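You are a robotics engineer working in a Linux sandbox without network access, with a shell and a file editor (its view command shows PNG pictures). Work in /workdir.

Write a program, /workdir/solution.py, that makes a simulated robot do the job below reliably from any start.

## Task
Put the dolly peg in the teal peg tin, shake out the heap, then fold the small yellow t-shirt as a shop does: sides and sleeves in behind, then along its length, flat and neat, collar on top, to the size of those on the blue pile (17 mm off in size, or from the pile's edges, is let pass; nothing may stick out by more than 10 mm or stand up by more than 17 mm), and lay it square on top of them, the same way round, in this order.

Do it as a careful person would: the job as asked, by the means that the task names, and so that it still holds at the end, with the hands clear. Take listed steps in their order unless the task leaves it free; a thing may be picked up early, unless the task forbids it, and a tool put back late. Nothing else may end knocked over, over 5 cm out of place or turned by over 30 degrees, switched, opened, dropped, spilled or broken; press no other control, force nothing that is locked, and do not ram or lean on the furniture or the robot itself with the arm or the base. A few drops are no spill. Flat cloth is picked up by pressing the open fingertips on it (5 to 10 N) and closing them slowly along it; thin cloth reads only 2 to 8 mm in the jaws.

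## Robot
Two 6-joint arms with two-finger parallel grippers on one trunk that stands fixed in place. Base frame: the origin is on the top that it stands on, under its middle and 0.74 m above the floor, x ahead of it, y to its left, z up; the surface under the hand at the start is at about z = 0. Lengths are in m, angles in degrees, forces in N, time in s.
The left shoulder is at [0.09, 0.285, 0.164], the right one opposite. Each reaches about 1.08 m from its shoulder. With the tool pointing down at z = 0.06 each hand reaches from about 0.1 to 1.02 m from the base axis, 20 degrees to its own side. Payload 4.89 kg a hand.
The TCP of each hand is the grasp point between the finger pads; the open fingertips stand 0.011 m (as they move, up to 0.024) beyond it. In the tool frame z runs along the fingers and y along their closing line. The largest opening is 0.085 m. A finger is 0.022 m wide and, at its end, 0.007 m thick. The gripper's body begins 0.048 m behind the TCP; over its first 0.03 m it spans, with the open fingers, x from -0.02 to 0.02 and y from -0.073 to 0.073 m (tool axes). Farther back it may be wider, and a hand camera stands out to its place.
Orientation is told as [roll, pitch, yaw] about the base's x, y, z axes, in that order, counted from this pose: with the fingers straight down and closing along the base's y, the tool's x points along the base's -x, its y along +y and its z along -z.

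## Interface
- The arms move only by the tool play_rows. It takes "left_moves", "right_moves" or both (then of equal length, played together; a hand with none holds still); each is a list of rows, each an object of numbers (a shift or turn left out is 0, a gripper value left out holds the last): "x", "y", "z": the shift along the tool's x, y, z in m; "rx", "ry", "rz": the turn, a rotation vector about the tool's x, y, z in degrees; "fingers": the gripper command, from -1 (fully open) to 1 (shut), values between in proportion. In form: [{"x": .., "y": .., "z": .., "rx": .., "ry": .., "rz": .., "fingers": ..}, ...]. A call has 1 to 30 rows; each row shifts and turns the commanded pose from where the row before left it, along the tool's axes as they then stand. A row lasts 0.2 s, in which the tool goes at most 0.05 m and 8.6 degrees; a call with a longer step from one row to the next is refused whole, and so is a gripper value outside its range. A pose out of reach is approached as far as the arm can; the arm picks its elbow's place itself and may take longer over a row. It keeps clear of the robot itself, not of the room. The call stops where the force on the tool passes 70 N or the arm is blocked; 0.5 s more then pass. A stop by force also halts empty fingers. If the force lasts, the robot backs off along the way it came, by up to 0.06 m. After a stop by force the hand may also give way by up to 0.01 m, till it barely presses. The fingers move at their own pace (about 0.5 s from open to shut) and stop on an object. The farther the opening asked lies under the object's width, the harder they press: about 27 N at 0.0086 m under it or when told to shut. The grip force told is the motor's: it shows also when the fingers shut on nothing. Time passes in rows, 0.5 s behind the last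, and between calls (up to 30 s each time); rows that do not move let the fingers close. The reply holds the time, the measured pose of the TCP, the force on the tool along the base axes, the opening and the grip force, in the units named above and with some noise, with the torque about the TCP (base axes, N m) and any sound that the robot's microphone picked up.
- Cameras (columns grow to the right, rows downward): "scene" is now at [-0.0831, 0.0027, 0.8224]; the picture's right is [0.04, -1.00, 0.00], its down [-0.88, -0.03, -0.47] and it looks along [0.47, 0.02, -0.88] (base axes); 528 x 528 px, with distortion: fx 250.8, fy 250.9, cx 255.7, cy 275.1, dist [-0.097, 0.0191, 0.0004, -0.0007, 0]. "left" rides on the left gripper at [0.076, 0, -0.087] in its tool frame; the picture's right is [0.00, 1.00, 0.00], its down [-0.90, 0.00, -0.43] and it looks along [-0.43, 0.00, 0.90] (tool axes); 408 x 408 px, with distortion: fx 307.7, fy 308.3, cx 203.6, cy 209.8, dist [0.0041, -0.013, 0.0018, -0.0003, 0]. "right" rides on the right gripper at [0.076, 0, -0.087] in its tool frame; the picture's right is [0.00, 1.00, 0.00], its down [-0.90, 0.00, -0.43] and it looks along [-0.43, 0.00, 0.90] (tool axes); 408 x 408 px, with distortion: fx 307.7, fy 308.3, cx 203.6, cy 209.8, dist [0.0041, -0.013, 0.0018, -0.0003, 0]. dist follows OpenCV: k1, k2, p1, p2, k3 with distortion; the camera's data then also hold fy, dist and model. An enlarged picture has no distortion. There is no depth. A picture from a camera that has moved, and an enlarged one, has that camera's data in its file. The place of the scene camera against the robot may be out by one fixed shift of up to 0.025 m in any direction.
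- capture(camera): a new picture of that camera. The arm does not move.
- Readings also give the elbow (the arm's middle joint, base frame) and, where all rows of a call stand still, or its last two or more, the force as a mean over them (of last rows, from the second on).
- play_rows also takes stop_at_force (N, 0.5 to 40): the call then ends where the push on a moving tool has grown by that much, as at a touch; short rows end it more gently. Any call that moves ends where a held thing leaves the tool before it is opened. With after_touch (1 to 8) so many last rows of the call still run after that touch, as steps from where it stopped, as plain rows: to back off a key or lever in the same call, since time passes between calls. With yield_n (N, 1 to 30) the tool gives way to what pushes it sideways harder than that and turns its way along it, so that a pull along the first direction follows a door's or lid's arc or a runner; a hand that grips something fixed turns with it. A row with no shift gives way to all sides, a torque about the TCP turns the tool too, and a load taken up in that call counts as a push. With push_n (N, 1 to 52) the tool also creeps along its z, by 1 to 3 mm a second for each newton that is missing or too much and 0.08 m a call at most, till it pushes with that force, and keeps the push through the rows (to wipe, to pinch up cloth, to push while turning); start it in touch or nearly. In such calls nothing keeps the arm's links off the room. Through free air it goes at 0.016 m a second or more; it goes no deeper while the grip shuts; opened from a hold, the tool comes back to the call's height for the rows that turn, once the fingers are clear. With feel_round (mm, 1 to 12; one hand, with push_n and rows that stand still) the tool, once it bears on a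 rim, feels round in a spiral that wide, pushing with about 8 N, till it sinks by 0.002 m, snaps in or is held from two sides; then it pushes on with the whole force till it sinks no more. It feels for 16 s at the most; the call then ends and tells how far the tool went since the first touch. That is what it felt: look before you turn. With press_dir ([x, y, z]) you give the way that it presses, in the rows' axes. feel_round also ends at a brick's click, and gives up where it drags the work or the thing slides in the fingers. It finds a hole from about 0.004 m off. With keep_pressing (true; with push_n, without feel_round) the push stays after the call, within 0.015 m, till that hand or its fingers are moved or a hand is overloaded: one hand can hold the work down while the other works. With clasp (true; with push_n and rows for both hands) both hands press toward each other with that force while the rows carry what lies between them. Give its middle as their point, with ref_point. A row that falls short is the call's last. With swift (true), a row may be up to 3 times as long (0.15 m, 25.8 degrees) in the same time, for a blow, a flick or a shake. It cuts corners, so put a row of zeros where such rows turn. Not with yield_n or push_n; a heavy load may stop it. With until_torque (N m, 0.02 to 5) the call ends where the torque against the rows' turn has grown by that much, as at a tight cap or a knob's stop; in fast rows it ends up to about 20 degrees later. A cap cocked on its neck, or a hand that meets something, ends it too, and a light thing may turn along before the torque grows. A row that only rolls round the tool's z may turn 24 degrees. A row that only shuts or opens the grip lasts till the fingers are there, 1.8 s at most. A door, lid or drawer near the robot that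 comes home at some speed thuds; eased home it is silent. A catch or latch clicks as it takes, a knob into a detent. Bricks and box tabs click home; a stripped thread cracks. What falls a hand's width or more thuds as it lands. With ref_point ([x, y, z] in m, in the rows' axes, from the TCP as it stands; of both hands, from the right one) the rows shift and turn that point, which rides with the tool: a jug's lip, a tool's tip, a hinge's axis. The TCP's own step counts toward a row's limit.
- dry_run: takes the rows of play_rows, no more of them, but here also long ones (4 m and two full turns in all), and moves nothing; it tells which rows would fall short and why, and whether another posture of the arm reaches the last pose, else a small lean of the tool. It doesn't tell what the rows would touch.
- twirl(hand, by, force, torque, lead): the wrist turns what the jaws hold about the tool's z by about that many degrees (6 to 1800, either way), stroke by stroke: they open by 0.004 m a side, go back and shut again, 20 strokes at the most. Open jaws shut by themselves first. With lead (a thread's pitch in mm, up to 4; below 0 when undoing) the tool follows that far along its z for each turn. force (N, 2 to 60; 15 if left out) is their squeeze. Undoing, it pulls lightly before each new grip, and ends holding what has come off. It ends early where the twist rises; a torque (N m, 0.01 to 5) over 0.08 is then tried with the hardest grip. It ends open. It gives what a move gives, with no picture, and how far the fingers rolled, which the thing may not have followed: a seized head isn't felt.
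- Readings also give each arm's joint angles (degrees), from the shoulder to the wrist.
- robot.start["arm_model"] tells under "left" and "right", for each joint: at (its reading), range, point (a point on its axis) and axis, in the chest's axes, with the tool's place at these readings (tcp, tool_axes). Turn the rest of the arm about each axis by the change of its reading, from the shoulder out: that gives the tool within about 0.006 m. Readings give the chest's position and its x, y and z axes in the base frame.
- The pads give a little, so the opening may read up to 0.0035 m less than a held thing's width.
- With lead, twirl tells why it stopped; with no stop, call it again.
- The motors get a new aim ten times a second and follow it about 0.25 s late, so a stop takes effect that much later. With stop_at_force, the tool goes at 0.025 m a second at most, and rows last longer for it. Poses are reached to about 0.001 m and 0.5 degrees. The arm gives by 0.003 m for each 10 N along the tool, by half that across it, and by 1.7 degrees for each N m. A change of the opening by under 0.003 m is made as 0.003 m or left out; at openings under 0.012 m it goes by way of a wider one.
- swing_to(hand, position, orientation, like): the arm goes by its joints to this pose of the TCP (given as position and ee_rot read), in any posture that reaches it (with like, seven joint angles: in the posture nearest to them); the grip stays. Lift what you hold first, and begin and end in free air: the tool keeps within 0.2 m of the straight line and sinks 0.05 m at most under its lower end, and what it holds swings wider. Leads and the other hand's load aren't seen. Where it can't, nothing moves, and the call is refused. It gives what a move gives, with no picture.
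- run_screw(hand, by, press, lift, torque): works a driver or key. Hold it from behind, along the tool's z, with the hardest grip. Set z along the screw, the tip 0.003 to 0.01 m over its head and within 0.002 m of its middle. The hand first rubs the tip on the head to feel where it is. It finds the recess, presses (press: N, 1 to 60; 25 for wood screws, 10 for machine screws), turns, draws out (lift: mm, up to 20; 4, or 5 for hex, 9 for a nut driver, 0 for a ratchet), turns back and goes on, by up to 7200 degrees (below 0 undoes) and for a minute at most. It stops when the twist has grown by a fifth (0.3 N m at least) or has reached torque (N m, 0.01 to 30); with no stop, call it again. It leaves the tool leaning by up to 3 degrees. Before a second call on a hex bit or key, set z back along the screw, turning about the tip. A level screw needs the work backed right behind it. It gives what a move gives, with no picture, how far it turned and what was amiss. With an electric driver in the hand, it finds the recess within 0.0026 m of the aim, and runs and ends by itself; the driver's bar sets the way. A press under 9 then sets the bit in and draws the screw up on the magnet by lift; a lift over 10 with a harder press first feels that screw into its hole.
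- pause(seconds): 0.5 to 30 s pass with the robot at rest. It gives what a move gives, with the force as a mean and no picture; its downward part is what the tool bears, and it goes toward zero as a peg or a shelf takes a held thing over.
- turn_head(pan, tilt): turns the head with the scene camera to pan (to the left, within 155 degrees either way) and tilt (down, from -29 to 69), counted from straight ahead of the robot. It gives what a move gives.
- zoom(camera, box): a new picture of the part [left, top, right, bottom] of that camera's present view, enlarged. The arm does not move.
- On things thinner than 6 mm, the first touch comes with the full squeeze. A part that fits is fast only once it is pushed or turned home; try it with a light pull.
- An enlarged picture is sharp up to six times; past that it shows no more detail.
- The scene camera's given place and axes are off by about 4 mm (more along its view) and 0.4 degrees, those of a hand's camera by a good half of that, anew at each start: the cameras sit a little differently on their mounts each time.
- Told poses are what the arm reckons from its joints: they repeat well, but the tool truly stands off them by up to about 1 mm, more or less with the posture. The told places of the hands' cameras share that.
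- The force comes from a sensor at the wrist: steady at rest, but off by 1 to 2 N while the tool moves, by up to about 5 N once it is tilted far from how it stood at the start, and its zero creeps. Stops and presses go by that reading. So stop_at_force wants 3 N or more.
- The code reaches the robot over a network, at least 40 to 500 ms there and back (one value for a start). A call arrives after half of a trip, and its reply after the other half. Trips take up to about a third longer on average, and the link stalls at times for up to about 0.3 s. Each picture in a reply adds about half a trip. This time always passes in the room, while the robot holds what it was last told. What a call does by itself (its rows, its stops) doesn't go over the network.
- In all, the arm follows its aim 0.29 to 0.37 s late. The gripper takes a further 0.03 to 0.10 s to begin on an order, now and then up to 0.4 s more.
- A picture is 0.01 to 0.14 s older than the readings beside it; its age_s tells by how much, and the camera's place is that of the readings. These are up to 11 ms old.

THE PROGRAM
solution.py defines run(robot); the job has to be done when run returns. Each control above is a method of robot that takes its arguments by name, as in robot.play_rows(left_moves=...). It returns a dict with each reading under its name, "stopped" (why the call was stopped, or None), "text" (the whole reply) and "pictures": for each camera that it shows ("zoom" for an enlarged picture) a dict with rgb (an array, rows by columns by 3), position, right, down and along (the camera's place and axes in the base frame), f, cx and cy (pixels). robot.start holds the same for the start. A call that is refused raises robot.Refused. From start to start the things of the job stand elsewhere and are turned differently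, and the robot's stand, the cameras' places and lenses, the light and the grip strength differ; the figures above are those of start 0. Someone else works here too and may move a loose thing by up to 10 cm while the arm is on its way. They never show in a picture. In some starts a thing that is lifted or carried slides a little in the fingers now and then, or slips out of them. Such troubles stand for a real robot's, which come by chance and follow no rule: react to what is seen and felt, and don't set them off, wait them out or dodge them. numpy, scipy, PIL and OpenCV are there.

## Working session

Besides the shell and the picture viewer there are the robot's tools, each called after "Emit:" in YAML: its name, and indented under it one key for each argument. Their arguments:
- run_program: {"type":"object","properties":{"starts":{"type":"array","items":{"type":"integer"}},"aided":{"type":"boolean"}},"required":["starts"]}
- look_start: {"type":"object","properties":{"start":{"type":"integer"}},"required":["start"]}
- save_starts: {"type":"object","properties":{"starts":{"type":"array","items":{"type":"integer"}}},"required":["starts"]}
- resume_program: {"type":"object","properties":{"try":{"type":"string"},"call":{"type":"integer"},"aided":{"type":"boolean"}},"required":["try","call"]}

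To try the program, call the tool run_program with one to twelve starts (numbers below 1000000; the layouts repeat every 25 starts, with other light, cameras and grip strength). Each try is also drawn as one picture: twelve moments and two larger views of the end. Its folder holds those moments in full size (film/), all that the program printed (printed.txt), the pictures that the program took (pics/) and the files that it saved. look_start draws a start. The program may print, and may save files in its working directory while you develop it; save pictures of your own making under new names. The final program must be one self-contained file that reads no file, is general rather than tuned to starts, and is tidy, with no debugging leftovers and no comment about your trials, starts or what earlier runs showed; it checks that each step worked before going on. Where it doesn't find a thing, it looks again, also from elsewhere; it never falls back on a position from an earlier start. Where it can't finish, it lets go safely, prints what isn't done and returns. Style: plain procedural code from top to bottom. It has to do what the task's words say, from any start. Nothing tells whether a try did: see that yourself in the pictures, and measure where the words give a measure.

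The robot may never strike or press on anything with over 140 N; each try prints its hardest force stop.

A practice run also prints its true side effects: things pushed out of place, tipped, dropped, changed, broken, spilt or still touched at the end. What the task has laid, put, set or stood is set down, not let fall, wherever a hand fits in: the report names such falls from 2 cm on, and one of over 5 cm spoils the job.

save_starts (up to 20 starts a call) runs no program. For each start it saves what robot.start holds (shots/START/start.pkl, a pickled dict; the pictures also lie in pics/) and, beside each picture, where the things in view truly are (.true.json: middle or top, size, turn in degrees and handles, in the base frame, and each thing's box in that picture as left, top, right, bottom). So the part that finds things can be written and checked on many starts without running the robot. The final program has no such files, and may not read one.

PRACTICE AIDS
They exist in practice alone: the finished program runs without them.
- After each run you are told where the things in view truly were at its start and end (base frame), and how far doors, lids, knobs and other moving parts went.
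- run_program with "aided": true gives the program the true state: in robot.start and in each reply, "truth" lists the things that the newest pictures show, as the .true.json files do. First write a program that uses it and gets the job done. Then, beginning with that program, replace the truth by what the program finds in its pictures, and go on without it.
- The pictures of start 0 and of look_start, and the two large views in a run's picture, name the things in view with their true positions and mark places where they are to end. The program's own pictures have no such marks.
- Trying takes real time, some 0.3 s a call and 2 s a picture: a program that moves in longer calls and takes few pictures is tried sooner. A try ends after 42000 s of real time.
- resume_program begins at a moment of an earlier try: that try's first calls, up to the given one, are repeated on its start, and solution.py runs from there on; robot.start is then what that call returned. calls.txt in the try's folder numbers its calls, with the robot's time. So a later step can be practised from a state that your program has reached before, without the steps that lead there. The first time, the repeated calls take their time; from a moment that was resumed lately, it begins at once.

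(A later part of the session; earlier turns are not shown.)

```bash
cd /workdir && cat p4_cloth.py
```

```text
# ---------------------------------------------------------------- handling cloth

LENGTH = 0.428          # of the shirt, from the tips of the collar to the hem
HALF_BODY = 0.153
HALF_SHIRT = [(0.012, 0.012), (0.033, 0.008), (0.052, 0.0), (0.064, 0.013), (0.133, 0.045), (0.19, 0.08),
              (0.243, 0.12), (0.19, 0.195), (HALF_BODY, 0.183), (HALF_BODY, LENGTH)]
FOLDED_WIDTH, FOLDED_LENGTH = 0.189, 0.229
SHIRT = rim(mirrored(HALF_SHIRT))
STRIP = rim(mirrored(HALF_SHIRT[:4] + [(FOLDED_WIDTH / 2, 0.027), (FOLDED_WIDTH / 2, LENGTH)]))
PACKET = rim(mirrored(HALF_SHIRT[:4] + [(FOLDED_WIDTH / 2, 0.027), (FOLDED_WIDTH / 2, FOLDED_LENGTH)]))
PILE_TOP = 0.042
AIRY = np.array([0.47, 0.0])


def holds(hand):
    return opening(hand) > 0.0012


def check_hold(*hands):
    if not all(holds(hand) for hand in hands):
        raise Trouble('the cloth is not in the fingers')


def pinch(robot, grips, others=None, thickness=0.002):
    """Presses the open fingertips on the cloth and closes them along it.

    A grip is a stance and a direction: the finger on that side stays on the stance's place and the other one
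    comes to it, so that the cloth on that side is not pulled along."""
    goals, slides = dict(others or {}), {}
    for hand, (s, still) in grips.items():
        line = tool_axes(s)[:2, 1]
        slides[hand] = 0.5 * s[6] * np.round(line @ still)
        goals[hand] = varied(s, s[:2] - slides[hand] * line, s[2] + thickness + 0.004)
    travel(robot, goals)
    rows = {}
    for hand, (s, _) in grips.items():
        miss = tool_axes(s).T @ np.r_[(goals[hand] - standing(hand))[:2], -0.005]
        slide = {'y': float(slides[hand] / 4)}
        rows[hand] = [dict(zip('xyz', miss.tolist())), {'z': 0.0}, {'z': 0.0}, {'z': 0.0}, slide]
        rows[hand] += [dict(slide, fingers=fingers(s[6] * part)) for part in (0.75, 0.5, 0.25)] + [{'fingers': 1.0}]
    play(robot, rows, push_n=VAR['push'])
    for hand, (s, _) in grips.items():
        NOW['aim'][hand] = varied(s, width=0)
    check_hold(*grips)


def corner_grip(hand, mask, tip):
    inward = inward_from(mask, tip)
    spot = tip + 0.018 * inward
    return stance(spot, 0, easy_yaw(hand, spot, bearing(inward)), 0.04), np.zeros(2)


def survey(robot, others=None, middle=(0.46, 0.0)):
    """Picture of the work place from above, with the shirt's mask."""
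    travel(robot, {'left': viewpoint(middle, 0.63, 18), **(others or {})})
    pic = picture(robot, 'left')
    view = top_view(pic)
    return pic, view, shirt_mask(view)


def hoist(robot, spot):
    """Takes the top of the heap, shakes it and trails it out over the free part of the table; gives where it ends."""
    for z in (0.072, 0.057, 0.042, 0.027):
        grip = stance(spot, z, 0, 0.04)
        travel(robot, {'left': grip}, 0.14)
        play(robot, {'left': [{'fingers': 1.0}]})
        NOW['aim']['left'][6] = 0
        if holds('left'):
            break
    check_hold('left')
    end = stance((0.52, -0.25), 0.012, 0, 0)
    move(robot, {'left': [stance(spot + [0.03, 0], 0.26, 0, 0), stance((0.5, 0.16), 0.39, 0, 0), end, varied(end, width=0.05)]})
    return end[:2]


def spread_by_corners(robot, mask, corner):
    """Hangs the shirt from a corner, takes the end that hangs lowest as well and lays it out between both hands."""
    pinch(robot, {'right': corner_grip('right', mask, corner)})
    start = standing('right')
    held = stance((0.51, -0.5), 0.05, 90, 0)
    move(robot, {'right': [varied(start, z=0.22, xy=(start[:2] + [0.5, 0.03]) / 2), stance((0.5, 0.03), 0.53, 90, 0, (10, 10)), held]})
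    check_hold('right')
    _, view, mask = survey(robot, {'right': held}, (0.5, -0.05))
    edge = outline(mask)
    grip = corner_grip('left', mask, edge[np.argmax(np.linalg.norm(edge - held[:2], axis=1))])
    keep('trail', view, [grip[0]])
    pinch(robot, {'left': grip}, {'right': held})

    def pair(x, z, span, width=0.0):
        return {hand: stance((x, -0.07 + SIDE[hand] * span / 2), z, -90 * SIDE[hand], width) for hand in HANDS}

    span = np.linalg.norm(standing('left')[:2] - held[:2]) - 0.02
    move(robot, {hand: [s] for hand, s in pair(0.66, 0.3, span).items()})
    move(robot, {hand: [s] for hand, s in pair(0.66, 0.3, 0.56).items()}, step=0.005, stop_at_force=3)
    check_hold(*HANDS)
    span = standing('left')[1] - standing('right')[1] - 0.012
    move(robot, {hand: [pair(0.69, 0.28, span)[hand], pair(0.41, 0.012, span)[hand], pair(0.41, 0.012, span, 0.05)[hand]] for hand in HANDS})


def bar(middle, z, line, lean=(0.0, 0.0), splay=0.0):
    """The taut line between the hands: its middle, height, direction to the left hand, and how the hands lean."""
    return np.array([middle[0], middle[1], z, line, lean[0], lean[1], splay], float)


def ways_along(route, span, turns):
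    ways = {hand: [] for hand in HANDS}
    for b in route:
        for hand in HANDS:
            outward = SIDE[hand] * heading(b[3])
            lean = b[4:6] - b[6] * outward
            z = b[2] + 0.011 * np.sin(np.radians(abs(lean @ outward)))
            ways[hand].append(stance(b[:2] + span / 2 * outward, z, b[3] + turns[hand], 0, lean))
    return ways


def easy_turns(route, span):
    """Turns of the hands against the line that point their cameras apart, if the wrists allow it."""
    turns = {'left': 180, 'right': 0}
    for hand, way in ways_along(route, span, turns).items():
        rolls = np.unwrap([wrist_roll(hand, s) for s in way], period=360)
        turns[hand] += 180 * (np.abs(rolls).max() > 160)
    return turns


def line_between(spots):
    gap = spots['left'] - spots['right']
    return (spots['left'] + spots['right']) / 2, (bearing(gap) + 90) % 360 - 90, np.linalg.norm(gap)


def shared_out(a, b):
    """Gives each hand the one of two spots that lies to its side."""
    outward = sum(unit((a + b) / 2 - [0.06, 0.42 * side]) for side in (1, -1))
    return dict(zip(HANDS, (a, b) if wrapped(bearing(a - b) - bearing(outward)) > 0 else (b, a)))


def places(room, shape, angles):
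    """For each direction of the collar the pose in which the shape has most room, the best first."""
    middles = np.stack(np.mgrid[0.36:0.62:0.01, -0.14:0.16:0.01], -1).reshape(-1, 2)
    found = []
    for rank, angle in enumerate(angles):
        necks = middles + LENGTH / 2 * heading(angle)
        clear = value_at(room, necks[:, None] + shape[::6] @ frame_of((0, 0, angle))).min(1)
        scores = np.minimum(clear, 0.035) - 0.04 * np.linalg.norm(middles - AIRY, axis=1) - 0.001 * rank
        found.append((scores.max(), np.r_[necks[np.argmax(scores)], angle]))
    return [pose for _, pose in sorted(found, key=lambda f: -f[0])]


def pick_up(robot, spots, height, layings, width, splays=(0,), thickness=0.002):
    """Pinches the cloth at two spots and lifts it by the line between them, for the first laying that is in reach."""
    middle, line, span = line_between(spots)
    for target, laying in layings:
        for splay in splays:
            turning = np.linspace(line, laying[0][3], 2 + int(abs(line - laying[0][3]) // 35))
            rise = [bar(middle, z, line, splay=splay) for z in (0.0, 0.06)] + [bar((middle + AIRY) / 2, 0.65 * height, line, splay=splay)]
            rise += [bar(AIRY, height, angle, splay=splay) for angle in turning[1:]]
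            turns = easy_turns(rise + laying, span)
            ways = ways_along(rise + laying, span, turns)
            if in_reach(robot, {hand: over(hand, way[0]) + way[2:] for hand, way in ways.items()}):
                pinch(robot, {hand: (varied(way[0], width=width), np.zeros(2)) for hand, way in ways.items()}, thickness=thickness)
                move(robot, ways_along(rise[1:], span, turns))
                check_hold(*HANDS)
                return target, laying, rise[-1], span, turns
    raise Trouble('the hands cannot reach all the way with the shirt')


def shake(robot, at, span, turns):
    ways = ways_along([at + [0, 0, dz, 0, 0, 0, 0] for dz in (-0.07, -0.07, 0.02, 0.02, -0.07, -0.07, 0, 0)], span, turns)
    move(robot, ways, step=0.14, swift=True)


def stroked(laying, onward):
    """The laying with an end in which the opened fingers stroke the fold that they held out flat, and rise."""
    last = laying[-1]
    lean = last[4:6] - onward * (onward @ last[4:6])
    return laying + [bar(last[:2] + 0.034 * onward, last[2] + rise, last[3], lean, last[6]) for rise in (0.001, 0.05)]


def put_down(robot, laying, span, turns, step=0.04):
    ways = ways_along(laying, span, turns)
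    move(robot, {hand: way[:-2] for hand, way in ways.items()}, step=step)
    check_hold(*HANDS)
    snap(robot, 'down')
    move(robot, {hand: [varied(s, width=0.03) for s in way[-3:-2] * 2 + way[-2:]] for hand, way in ways.items()}, step=0.025)


def lay_open(robot, pose, mask, side, flip, room):
    """Lifts the shirt by the shoulder and the hem's corner of one side, shakes it and trails it out on the table."""
    edge = outline(mask)
    uv = on_shirt(pose, edge) * [side, 1]
    tip = edge[np.argmax(uv.sum(1))]
    top = edge[np.argmin(np.linalg.norm(uv - [VAR['ug'], np.interp(VAR['ug'], *np.array(HALF_SHIRT[2:7]).T)], axis=1))]
    shoulder = top + 0.018 * frame_of(pose)[1]
    spots = shared_out(shoulder, tip + 0.022 * inward_from(mask, tip))
    turn = 0 if spots['left'] is shoulder else 180
    held = -side if flip else side
    layings = []
    for target in places(room, SHIRT[0][held * SHIRT[0][:, 0] < 0.18], np.array([90, 100, 80, 110, 70, 120, 60, 130, 50]) - turn):
        onward, end, line = held * frame_of(target)[0], on_table(target, (held * 0.128, 0.235)), target[2] + turn
        path = ((0.39, 0.39), (0.02, 0.03), (0, 0.03), (0, 0.012))
        layings.append((target, stroked([bar(end - back * onward, z, line, -25 * onward) for back, z in path], onward)))
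    target, laying, at, span, turns = pick_up(robot, spots, 0.4, layings, 0.034)
    move(robot, ways_along([at], 0.4, turns), step=0.005, stop_at_force=3)
    span = np.linalg.norm((standing('left') - standing('right'))[:2]) - 0.008
    if VAR['shake']:
        shake(robot, at, span, turns)
    snap(robot, 'hang')
    put_down(robot, laying, span, turns, 0.048)
    return target


def fold_sides(robot, pose, side, room, reversal):
    """Lifts the open shirt, front up, along one fold, so that this side drops behind; lays the other side on the table
    and turns back, so that the front comes down over both."""
    half = FOLDED_WIDTH / 2 - 0.001
    shoulder = on_table(pose, (side * half, 0.046))
    spots = shared_out(shoulder, on_table(pose, (side * half, LENGTH - 0.016)))
    turn = 0 if spots['left'] is shoulder else 180
    path = [(0.345 - reversal - half, 0.345, 0), (-half, reversal, 0), (-half, reversal, 0), (-half, reversal, 0),
            (half - 0.035, 0.022, VAR['lean']), (half - 0.013, 0.009 + 0.008 * np.sin(np.radians(VAR['lean'])), VAR['lean'])]
    layings = []
    for target in places(room, STRIP[0], np.array([25, 35, 15, 45, 5, 55, 65]) * (-1 if turn else 1)):
        onward = side * frame_of(target)[0]
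        layings.append((target, stroked([bar(on_table(target, (side * u, 0.229)), z, target[2] + turn, -lean * onward) for u, z, lean in path], onward)))
    target, laying, at, span, turns = pick_up(robot, spots, 0.36, layings, VAR['w'])
    span += VAR['stretch']
    move(robot, ways_along(laying[:1], span, turns))
    snap(robot, 'hang')
    move(robot, ways_along(laying[1:2], span, turns), step=0.04)
    snap(robot, 'turn')
    put_down(robot, laying[2:], span, turns, 0.03)
    return target


def fold_onto_pile(robot, pose, edges, pile):
    """Lifts the strip along its last fold and trails it onto the pile, the half with the collar on top."""
    fold = FOLDED_LENGTH - 0.003
    onward = frame_of(pile)[1]
    near = on_table(pile, (0, FOLDED_LENGTH))
    u = np.array([edges[0] + 0.022, min(edges[1] - 0.022, near[1] + 0.297)])
    spots = {hand: on_table(pose, (across, fold)) for hand, across in zip(HANDS, u)}
    path = [(-0.015, 0.24), (fold - 0.05, 0.04), (fold - 0.016, 0.02), (fold - 0.016, 0.014)]
    layings = [(pile, stroked([bar(on_table(pile, (u.mean(), v)), PILE_TOP + z, pile[2] + 90, (lean_x, -lean), 4) for v, z in path], onward))
               for lean_x, lean in ((0, 15), (0, 24), (0, 32), (0, 38), (-20, 38))]
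    _, laying, at, span, turns = pick_up(robot, spots, PILE_TOP + 0.25, layings, VAR['wx'], (10, 20), 0.005)
    move(robot, ways_along(laying[:1], span + 0.003, turns))
    snap(robot, 'carry')
    put_down(robot, laying[1:], span + 0.003, turns, 0.03)
```

```bash
cd /workdir && cat p2_sight.py p3_shirt.py dev.py e.py vm.py mk.sh
```

```text
# ---------------------------------------------------------------- seeing

CELL = 0.0015
MAP_ORIGIN = np.array([-0.12, -0.75])
MAP_SHAPE = (680, 950)


def project(pic, points):
    d = np.asarray(points, np.float32) - np.asarray(pic['position'], np.float32)
    depth = np.maximum(d @ np.asarray(pic['along'], np.float32), 1e-3)
    x, y = d @ np.asarray(pic['right'], np.float32) / depth, d @ np.asarray(pic['down'], np.float32) / depth
    if pic.get('dist') is not None:
        k1, k2, p1, p2, k3 = map(float, pic['dist'])
        r2 = np.minimum(x * x + y * y, 2.5)
        s = 1 + r2 * (k1 + r2 * (k2 + r2 * k3))
        x, y = x * s + 2 * p1 * x * y + p2 * (r2 + 2 * x * x), y * s + p1 * (r2 + 2 * y * y) + 2 * p2 * x * y
    return np.stack([pic['cx'] + pic['f'] * x, pic['cy'] + pic.get('fy', pic['f']) * y], -1).astype(np.float32)


def to_cell(xy):
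    return (np.asarray(xy, float) - MAP_ORIGIN) / CELL


def to_xy(cell):
    return MAP_ORIGIN + CELL * np.asarray(cell, float)


def value_at(image, xy):
    cells = np.clip(np.round(to_cell(xy)).astype(int), 0, np.array(MAP_SHAPE) - 1)
    return image[cells[..., 0], cells[..., 1]]


def top_view(pic, z=0.003):
    """The picture redrawn as a map of the plane at that height."""
    xy = to_xy(np.stack(np.mgrid[0:MAP_SHAPE[0]:5, 0:MAP_SHAPE[1]:5] + 2.0, -1))
    uv = project(pic, np.concatenate([xy, np.full_like(xy[..., :1], z)], -1))
    uv = cv2.resize(uv, MAP_SHAPE[::-1], interpolation=cv2.INTER_LINEAR)
    return cv2.remap(np.ascontiguousarray(pic['rgb']), uv[..., 0], uv[..., 1], cv2.INTER_LINEAR)


def table_white(view):
    px = view[::4, ::4].reshape(-1, 3).astype(np.float32)
    px = px[px.min(1) > 0.72 * px.max(1)]
    px = px[px.sum(1) > 0.6 * np.percentile(px.sum(1), 95)]
    return np.median(px, 0)


def ratios(view, white=None):
    """Blue to green, green to red and brightness, all 1 on the bare table."""
    white = table_white(view) if white is None else white
    c = (cv2.GaussianBlur(view.astype(np.float32), (0, 0), 0.7) + 3) / (white + 3)
    return c[..., 2] / c[..., 1], c[..., 1] / c[..., 0], c[..., 1]


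def largest(mask):
    labels, count = ndimage.label(mask)
    return labels == 1 + np.argmax(np.bincount(labels.ravel())[1:]) if count else mask


def grown(mask, cells):
    return cv2.dilate(mask.astype(np.uint8), cv2.getStructuringElement(cv2.MORPH_ELLIPSE, (2 * cells + 1,) * 2)) > 0


def area(mask):
    return mask.sum() * CELL ** 2


def shirt_mask(view):
    bg, gr, light = ratios(view)
    core = (bg < 0.58) & (gr > 0.66) & (gr < 1.05) & (light > 0.3)
    core[int(to_cell((0.8, 0))[0]):] = False
    core = largest(ndimage.binary_opening(core, iterations=2))
    return ndimage.binary_fill_holes(ndimage.binary_propagation(core, mask=core | (bg < 0.68) & grown(core, 3)))


def outline(mask):
    contours, _ = cv2.findContours(mask.astype(np.uint8), cv2.RETR_EXTERNAL, cv2.CHAIN_APPROX_NONE)
    return to_xy(max(contours, key=cv2.contourArea)[:, 0, ::-1])


def rim(points, step=0.003):
    """Evenly spaced points of a closed line, with their outward normals."""
    closed = np.vstack([points, points[:1]])
    run = np.r_[0, np.cumsum(np.linalg.norm(np.diff(closed, axis=0), axis=1))]
    p = np.stack([np.interp(np.arange(0, run[-1], step), run, closed[:, k]) for k in (0, 1)], 1)
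    if np.sum(p[:, 0] * np.roll(p[:, 1], -1) - p[:, 1] * np.roll(p[:, 0], -1)) < 0:
        p = p[::-1]
    t = np.roll(p, -2, 0) - np.roll(p, 2, 0)
    t /= np.maximum(np.linalg.norm(t, axis=1, keepdims=True), 1e-9)
    return p, np.stack([t[:, 1], -t[:, 0]], 1)


def mirrored(half):
    half = np.array(half, float)
    return np.vstack([half, half[::-1] * [-1, 1]])


def settle_pose(shape, edge, pose):
    """Draws the shape's outline onto the seen one; gives the pose and how well each of its points lies."""
    (q, m), (p, n) = shape, edge
    tree = spatial.cKDTree(np.c_[p, 0.02 * n])
    pose = np.array(pose, float)
    for reach in (0.015, 0.01, 0.007, 0.005, 0.005):
        x, normal = on_table(pose, q), m @ frame_of(pose)
        gap, j = tree.query(np.c_[x, 0.02 * normal])
        weight = np.exp(-0.25 * (gap / (reach + 0.003)) ** 2) * (gap < 3 * reach + 0.005)
        arm = x - x.mean(0)
        a = np.c_[normal, arm[:, 0] * normal[:, 1] - arm[:, 1] * normal[:, 0]] * weight[:, None]
        b = np.sum((p[j] - x) * normal, 1) * weight
        dx, dy, turn = np.linalg.solve(a.T @ a + np.diag([0.1, 0.1, 0.002]), a.T @ b)
        arm = pose[:2] - x.mean(0)
        pose += [dx - turn * arm[1], dy + turn * arm[0], np.degrees(turn)]
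    gap, _ = tree.query(np.c_[on_table(pose, q), 0.02 * m @ frame_of(pose)])
    return pose, np.exp(-0.5 * (gap / 0.009) ** 2)


def find_pose(shape, edge, worth):
    """Best lie of the shape on the seen outline, which may show only a part of it."""
    (q, m), (p, n) = shape, edge
    found = []
    for angle in range(0, 360, 6):
        frame = frame_of((0, 0, angle))
        i, j = np.nonzero((m[::2] @ frame) @ n[::2].T > 0.93)
        cells = np.round((p[::2][j] - (q[::2] @ frame)[i] - p.mean(0)) / 0.008).astype(int) + 100
        votes = np.bincount(np.clip(cells, 0, 199) @ [200, 1], worth[::2][i], 40000).reshape(200, 200)
        votes = cv2.GaussianBlur(votes.astype(np.float32), (0, 0), 1.0)
        best = np.unravel_index(np.argmax(votes), votes.shape)
        found.append((votes[best], np.r_[p.mean(0) + (np.array(best) - 100) * 0.008, angle]))
    fits = [settle_pose(shape, edge, pose) for _, pose in sorted(found, key=lambda f: -f[0])[:12]]
    return max(fits, key=lambda fit: fit[1] @ worth)


def inward_from(mask, tip, reach=0.035):
    points = to_xy(np.argwhere(mask))
    return unit(points[np.linalg.norm(points - tip, axis=1) < reach].mean(0) - tip)


def viewpoint(xy, height, slant=0.0):
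    """Stance whose camera, at that height, sees the place clear of the fingers, slanting away from the robot."""
    s = stance((0, 0), 0, 0, OPEN, (slant - 15.0, 0))
    s[:3] = [xy[0] - height * np.tan(np.radians(slant)), xy[1], height] - tool_axes(s) @ [0.076, 0, -0.087 - TIP]
    return s


def picture(robot, camera):
    pic = heard(robot.capture(camera=camera))['pictures'][camera]
    tr()
    return pic


def close_up(robot, camera, pic, point, size):
    """Enlarged picture of a square of that size round the point."""
    middle = project(pic, point)
    half = min(0.5 * size * pic['f'] / np.linalg.norm(np.asarray(point) - pic['position']), len(pic['rgb']) / 2)
    middle = np.clip(middle, half, len(pic['rgb']) - half)
    box = [int(v) for v in np.r_[middle - half, middle + half]]
    return heard(robot.zoom(camera=camera, box=box))['pictures']['zoom']


def free_room(view, mask):
    """Distance from each place to the nearest thing or edge of the table."""
    bg, gr, light = ratios(view)
    bare = (np.abs(bg - 1) < 0.15) & (np.abs(gr - 1) < 0.1) & (light > 0.45)
    return CELL * ndimage.distance_transform_edt(ndimage.binary_closing(bare | grown(mask, 6), iterations=2))


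def shirt_pose(mask):
    u, v = np.abs(SHIRT[0]).T
    worth = np.where(v < 0.21, np.where((u < 0.075) & (v < 0.1), 2.0, 1.0), 0.45)
    pose, good = find_pose(SHIRT, rim(outline(mask)), worth)
    return pose, good, good @ worth / worth.sum()


def edges_of(pose, mask, levels):
    """Least and greatest u of the cloth at each level v."""
    u, v = on_shirt(pose, outline(mask)).T
    return np.array([(u[near].min(), u[near].max()) if near.any() else (np.nan, np.nan) for near in (np.abs(v - level) < 0.006 for level in levels)])


def parts(good, side):
    """How well the parts of the shirt's outline lie, with those of one side."""
    u, v = SHIRT[0].T * [[side], [1]]
    where = {'neck': (np.abs(u) < 0.07) & (v < 0.03), 'hem': v > 0.425, 'shoulder': (u > 0.07) & (u < 0.135) & (v < 0.06),
             'sleeve': u > 0.16, 'flank': (u > 0.15) & (v > 0.2) & (v < 0.42)}
    return {name: float(good[points].mean()) for name, points in where.items()}


import time, traceback
LOG = open("log.txt", "w")
VAR = {}
def say(*a):
    print(*a, file=LOG, flush=True)
def start_id(robot):
    T = {0: (0.5716, 0.3984), 1: (0.6022, 0.3664), 2: (0.5525, 0.3899), 3: (0.5689, 0.2973), 4: (0.5522, 0.4323), 5: (0.4442, 0.4156), 6: (0.453, 0.4144), 7: (0.4917, 0.3953), 8: (0.623, 0.4898), 9: (0.5048, 0.3463), 10: (0.4682, 0.3079), 11: (0.4797, 0.2914)}
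    p = robot.start['left_position']
    return min(T, key=lambda k: abs(T[k][0] - p[0]) + abs(T[k][1] - p[1]))
def truth(word):
    return [t for t in NOW['reply'].get('truth', []) if word in t['name']]
def tr():
    NOW['truth'] = NOW['reply'].get('truth')
    for t in truth('yellow'):
        say('   TRUTH', {k: v for k, v in t.items() if k not in ('name', 'box')})
def trace(r, hands):
    say('  t=%.1f' % r['time_s'], *['%s %s %s w=%.4f F=%s' % (h[0], r[h + '_position'], [round(a) for a in r[h + '_ee_rot']], r[h + '_grip_width'], r[h + '_ft_force']) for h in hands], (r['stopped'] or '')[:200],
        *[l[:300] for l in r['text'].split('\n') if not l.startswith(('time_s', 'left_', 'right_', 'chest', 'head pan', 'left joints', 'right joints', 'stopped'))])
COUNT = [0]
def store(pic, zoom, kind):
    import pickle
    COUNT[0] += 1
    pickle.dump(dict(pic=pic, zoom=zoom, kind=kind, truth=NOW.get('truth')), open('d%02d_%s.pkl' % (COUNT[0], kind), 'wb'))
def keep(name, img, marks=(), pose=None, good=None, shape=None):
    shape = SHIRT if shape is None else shape
    im = np.ascontiguousarray(img[..., ::-1])
    for p in marks:
        cv2.circle(im, tuple(int(v) for v in to_cell(p[:2])[::-1]), 4, (0, 0, 255), 1)
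    COUNT[0] += 1
    say('KEEP', COUNT[0], name)
    if pose is not None:
        for p, g in list(zip(on_table(pose, shape[0]), np.ones(len(shape[0])) if good is None else good))[::3]:
            i, j = np.clip(np.round(to_cell(p)).astype(int), 0, 678); im[i, j] = (0, int(200 * g), int(255 * (1 - g)))
    cv2.imwrite('v%02d_%s.png' % (COUNT[0], name), im[::-1, ::-1])
def snap(robot, name):
    a, b = standing('left'), standing('right')
    p = (a[:3] + b[:3]) / 2 - [0, 0, 0.1 if a[2] > 0.2 else 0]
    z = close_up(robot, 'scene', robot.start['pictures']['scene'], p, 0.6 if name == 'hang' else 0.45)
    COUNT[0] += 1
    cv2.imwrite('s%02d_%s.png' % (COUNT[0], name), z['rgb'][..., ::-1])


def face_up(pose):
    own = np.array(truth('yellow')[0]['own_corners'])[:, :2]
    return (own[2] - own[3]) @ frame_of(pose)[0] > 0

def zoomed(robot, pic, xy, size, name):
    z = close_up(robot, 'left', pic, np.r_[xy, 0.0], size)
    COUNT[0] += 1
    cv2.imwrite('z%02d_%s.png' % (COUNT[0], name), z['rgb'][..., ::-1])
    return z

def let_go(robot):
    move(robot, {h: [varied(standing(h), z=min(standing(h)[2], 0.15)), varied(standing(h), z=min(standing(h)[2], 0.15), width=0.06)] for h in HANDS})

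def report(pose, mask, name):
    e = edges_of(pose, mask, np.arange(0.04, 0.42, 0.04))
    uv = on_shirt(pose, outline(mask))
    say('PROFILE', name, np.round(pose, 3), 'lo', np.round(e[:, 0] * 1000), 'hi', np.round(e[:, 1] * 1000), 'v', np.round(uv[:, 1].min() * 1000), np.round(uv[:, 1].max() * 1000))

def job(robot, k):
    c = np.array(truth('yellow')[0]['centre'][:2])
    travel(robot, {'right': viewpoint((0.22, -0.21), 0.45)}, 0.14)
    keep('pile', top_view(picture(robot, 'right'), PILE_TOP))
    t = max(truth('blue'), key=lambda t: t['centre'][2])
    pile = np.r_[np.array(t['centre'][:2]) + FOLDED_LENGTH / 2 * heading(t['yaw'] + 90), t['yaw'] + 90]
    say('pile', pile)
    away = [hoist(robot, c)]
    opens, spreads, folds, strip = 0, 0, 0, None
    while True:
        pic, view, mask = survey(robot)
        room = free_room(view, mask)
        if strip is not None:
            pose, good = settle_pose(STRIP, rim(outline(mask)), strip)
            keep('strip', view, pose=pose, good=good, shape=STRIP)
            store(pic, zoomed(robot, pic, on_table(pose, (0, 0.21)), 0.5, 'strip'), 'strip')
            report(strip, mask, 'strip')
            e = edges_of(pose, mask, np.arange(0.06, 0.41, 0.02))
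            widths = e[:, 1] - e[:, 0]
            if np.nanmax(np.abs(widths - 0.189)) < 0.04:
                break
            strip = None
        pose, good, score = shirt_pose(mask)
        side = max((1, -1), key=lambda s: sum(parts(good, s).values()))
        p = parts(good, side)
        say('FIT', np.round(pose, 3), 'score %.2f area %.4f' % (score, area(mask)), 'up', face_up(pose), side, {n: round(g, 2) for n, g in p.items()})
        keep('fit', view, pose=pose, good=good)
        store(pic, zoomed(robot, pic, on_table(pose, (0, 0.04)), 0.2, 'neck') if score > 0.4 else None, 'fit')
        try:
            if area(mask) > 0.115 and min(p.values()) > 0.45 and face_up(pose) and (min(p.values()) > 0.6 or opens > 1):
                if folds >= 2:
                    return
                folds += 1
                zoomed(robot, pic, on_table(pose, (0, 0.21)), 0.56, 'open')
                say('== sides', side)
                strip = fold_sides(robot, pose, side, room, 0.172)
                say('target', strip)
            elif score > 0.44 and p['neck'] > 0.6 and p['shoulder'] > 0.55 and p['flank'] > 0.45:
                if opens >= 3:
                    return
                opens += 1
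                say('== open', side)
                say('target', lay_open(robot, pose, mask, side, not face_up(pose), room))
            else:
                if spreads >= 3 or folds:
                    return
                spreads += 1
                hull = cv2.convexHull(outline(mask).astype(np.float32))[:, 0].astype(float)
                corner = hull[np.argmax(np.min([np.linalg.norm(hull - p, axis=1) for p in away], 0))]
                say('== spread', corner)
                spread_by_corners(robot, mask, corner)
            away = [standing(h)[:2] for h in HANDS]
        except Trouble as e:
            say('TROUBLE', e)
            away = [standing(h)[:2] for h in HANDS]
            let_go(robot)
    levels = np.arange(0.06, 0.41, 0.02)
    mid = np.polyval(np.polyfit(levels[:9], e[:9].mean(1), 1), (0, LENGTH))
    pose = np.r_[on_table(pose, (mid[0], 0)), pose[2] + np.degrees((mid[1] - mid[0]) / LENGTH)]
    say('== pile', pose)
    try:
        fold_onto_pile(robot, pose, edges_of(pose, mask, [FOLDED_LENGTH])[0], pile)
    except Trouble as e:
        say('TROUBLE', e)
        let_go(robot)
    move(robot, {h: [varied(standing(h), xy=standing(h)[:2] + [0.15, 0.03], z=0.2)] for h in HANDS})
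    travel(robot, {'right': viewpoint(on_table(pile, (0, 0.115)), 0.45)}, 0.14)
    pic = picture(robot, 'right')
    keep('end', top_view(pic, 0.055), pose=pile, shape=PACKET)
    report(pile, shirt_mask(top_view(pic, 0.055)), 'end')
    z = close_up(robot, 'right', pic, np.r_[on_table(pile, (0, 0.115)), 0.05], 0.32)
    store(pic, z, 'end')
    cv2.imwrite('z99_end.png', z['rgb'][..., ::-1])

def run(robot):
    heard(robot.start)
    k = start_id(robot); say('id', k, time.time())
    VAR.update(ug=(0.105, 0.125, 0.145)[k % 3], shake=k % 2, push=(6, 9)[(k // 2) % 2], w=(0.03, 0.04)[(k // 3) % 2], lean=(0, 22, 40)[k // 4], stretch=(0.004, 0.009)[k // 6], wx=(0.036, 0.05)[k % 2])
    say(VAR)
    try:
        job(robot, k)
    except (Trouble, robot.Refused) as e:
        say('FAILED', e); print('FAILED', str(e)[:100])
    except Exception:
        say(traceback.format_exc()); print('CRASH')
    say(time.time())
import sys,glob,cv2,numpy as np
# vm.py run regex scale [starts]   one row per start of the kept pictures whose name matches
import re
run,pat,sc=sys.argv[1],sys.argv[2],float(sys.argv[3])
num=lambda d:int(d.split('start')[-1].split('_')[0])
ds=sorted(glob.glob(f'runs/{run}_*'),key=num)
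if len(sys.argv)>4: ds=[d for d in ds if str(num(d)) in sys.argv[4:]]
rows=[]
for d in ds:
    ims=[]
    for f in sorted(glob.glob(f'{d}/[vsz][0-9]*.png'),key=lambda f:int(re.findall(r'\d+',f.split('/')[-1])[0])):
        if not re.search(pat,f.split('/')[-1]): continue
        im=cv2.imread(f)
        if im.shape[:2]==(680,950): im=im[95:495,255:715] if 'end' not in f and 'pile' not in f else im[330:580,470:720]
        s=sc*400/im.shape[0]
        im=cv2.resize(im,None,fx=s,fy=s,interpolation=cv2.INTER_AREA if s<1 else cv2.INTER_CUBIC)[:int(sc*400)]
        cv2.putText(im,str(num(d))+' '+f.split('/')[-1][1:-4],(3,12),0,0.45,(0,0,255),1); ims.append(im)
    if ims: rows.append(ims)
lines=[[]]
for ims in rows:
    if lines[-1] and sum(i.shape[1] for i in lines[-1]+ims)>1990: lines.append([])
    for im in ims:
        if sum(i.shape[1] for i in lines[-1])+im.shape[1]>1990: lines.append([])
        lines[-1].append(im)
lines=[np.hstack(l) for l in lines if l]; W=max(l.shape[1] for l in lines)
out=np.vstack([np.pad(l,((0,0),(0,W-l.shape[1]),(0,0))) for l in lines]); cv2.imwrite('tmp/a.png',out); print(out.shape)
#!/bin/bash
cat p1_motion.py p2_sight.py p4_cloth.py p3_shirt.py dev.py "${@:-e.py}" > solution.py; python3 -m py_compile solution.py; date
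```

```bash
cd /workdir && python3 vm.py 018 'z.*strip|carry|end' 0.95 0 1 4 6 7 8
```

```text
(1900, 1900, 3)
```

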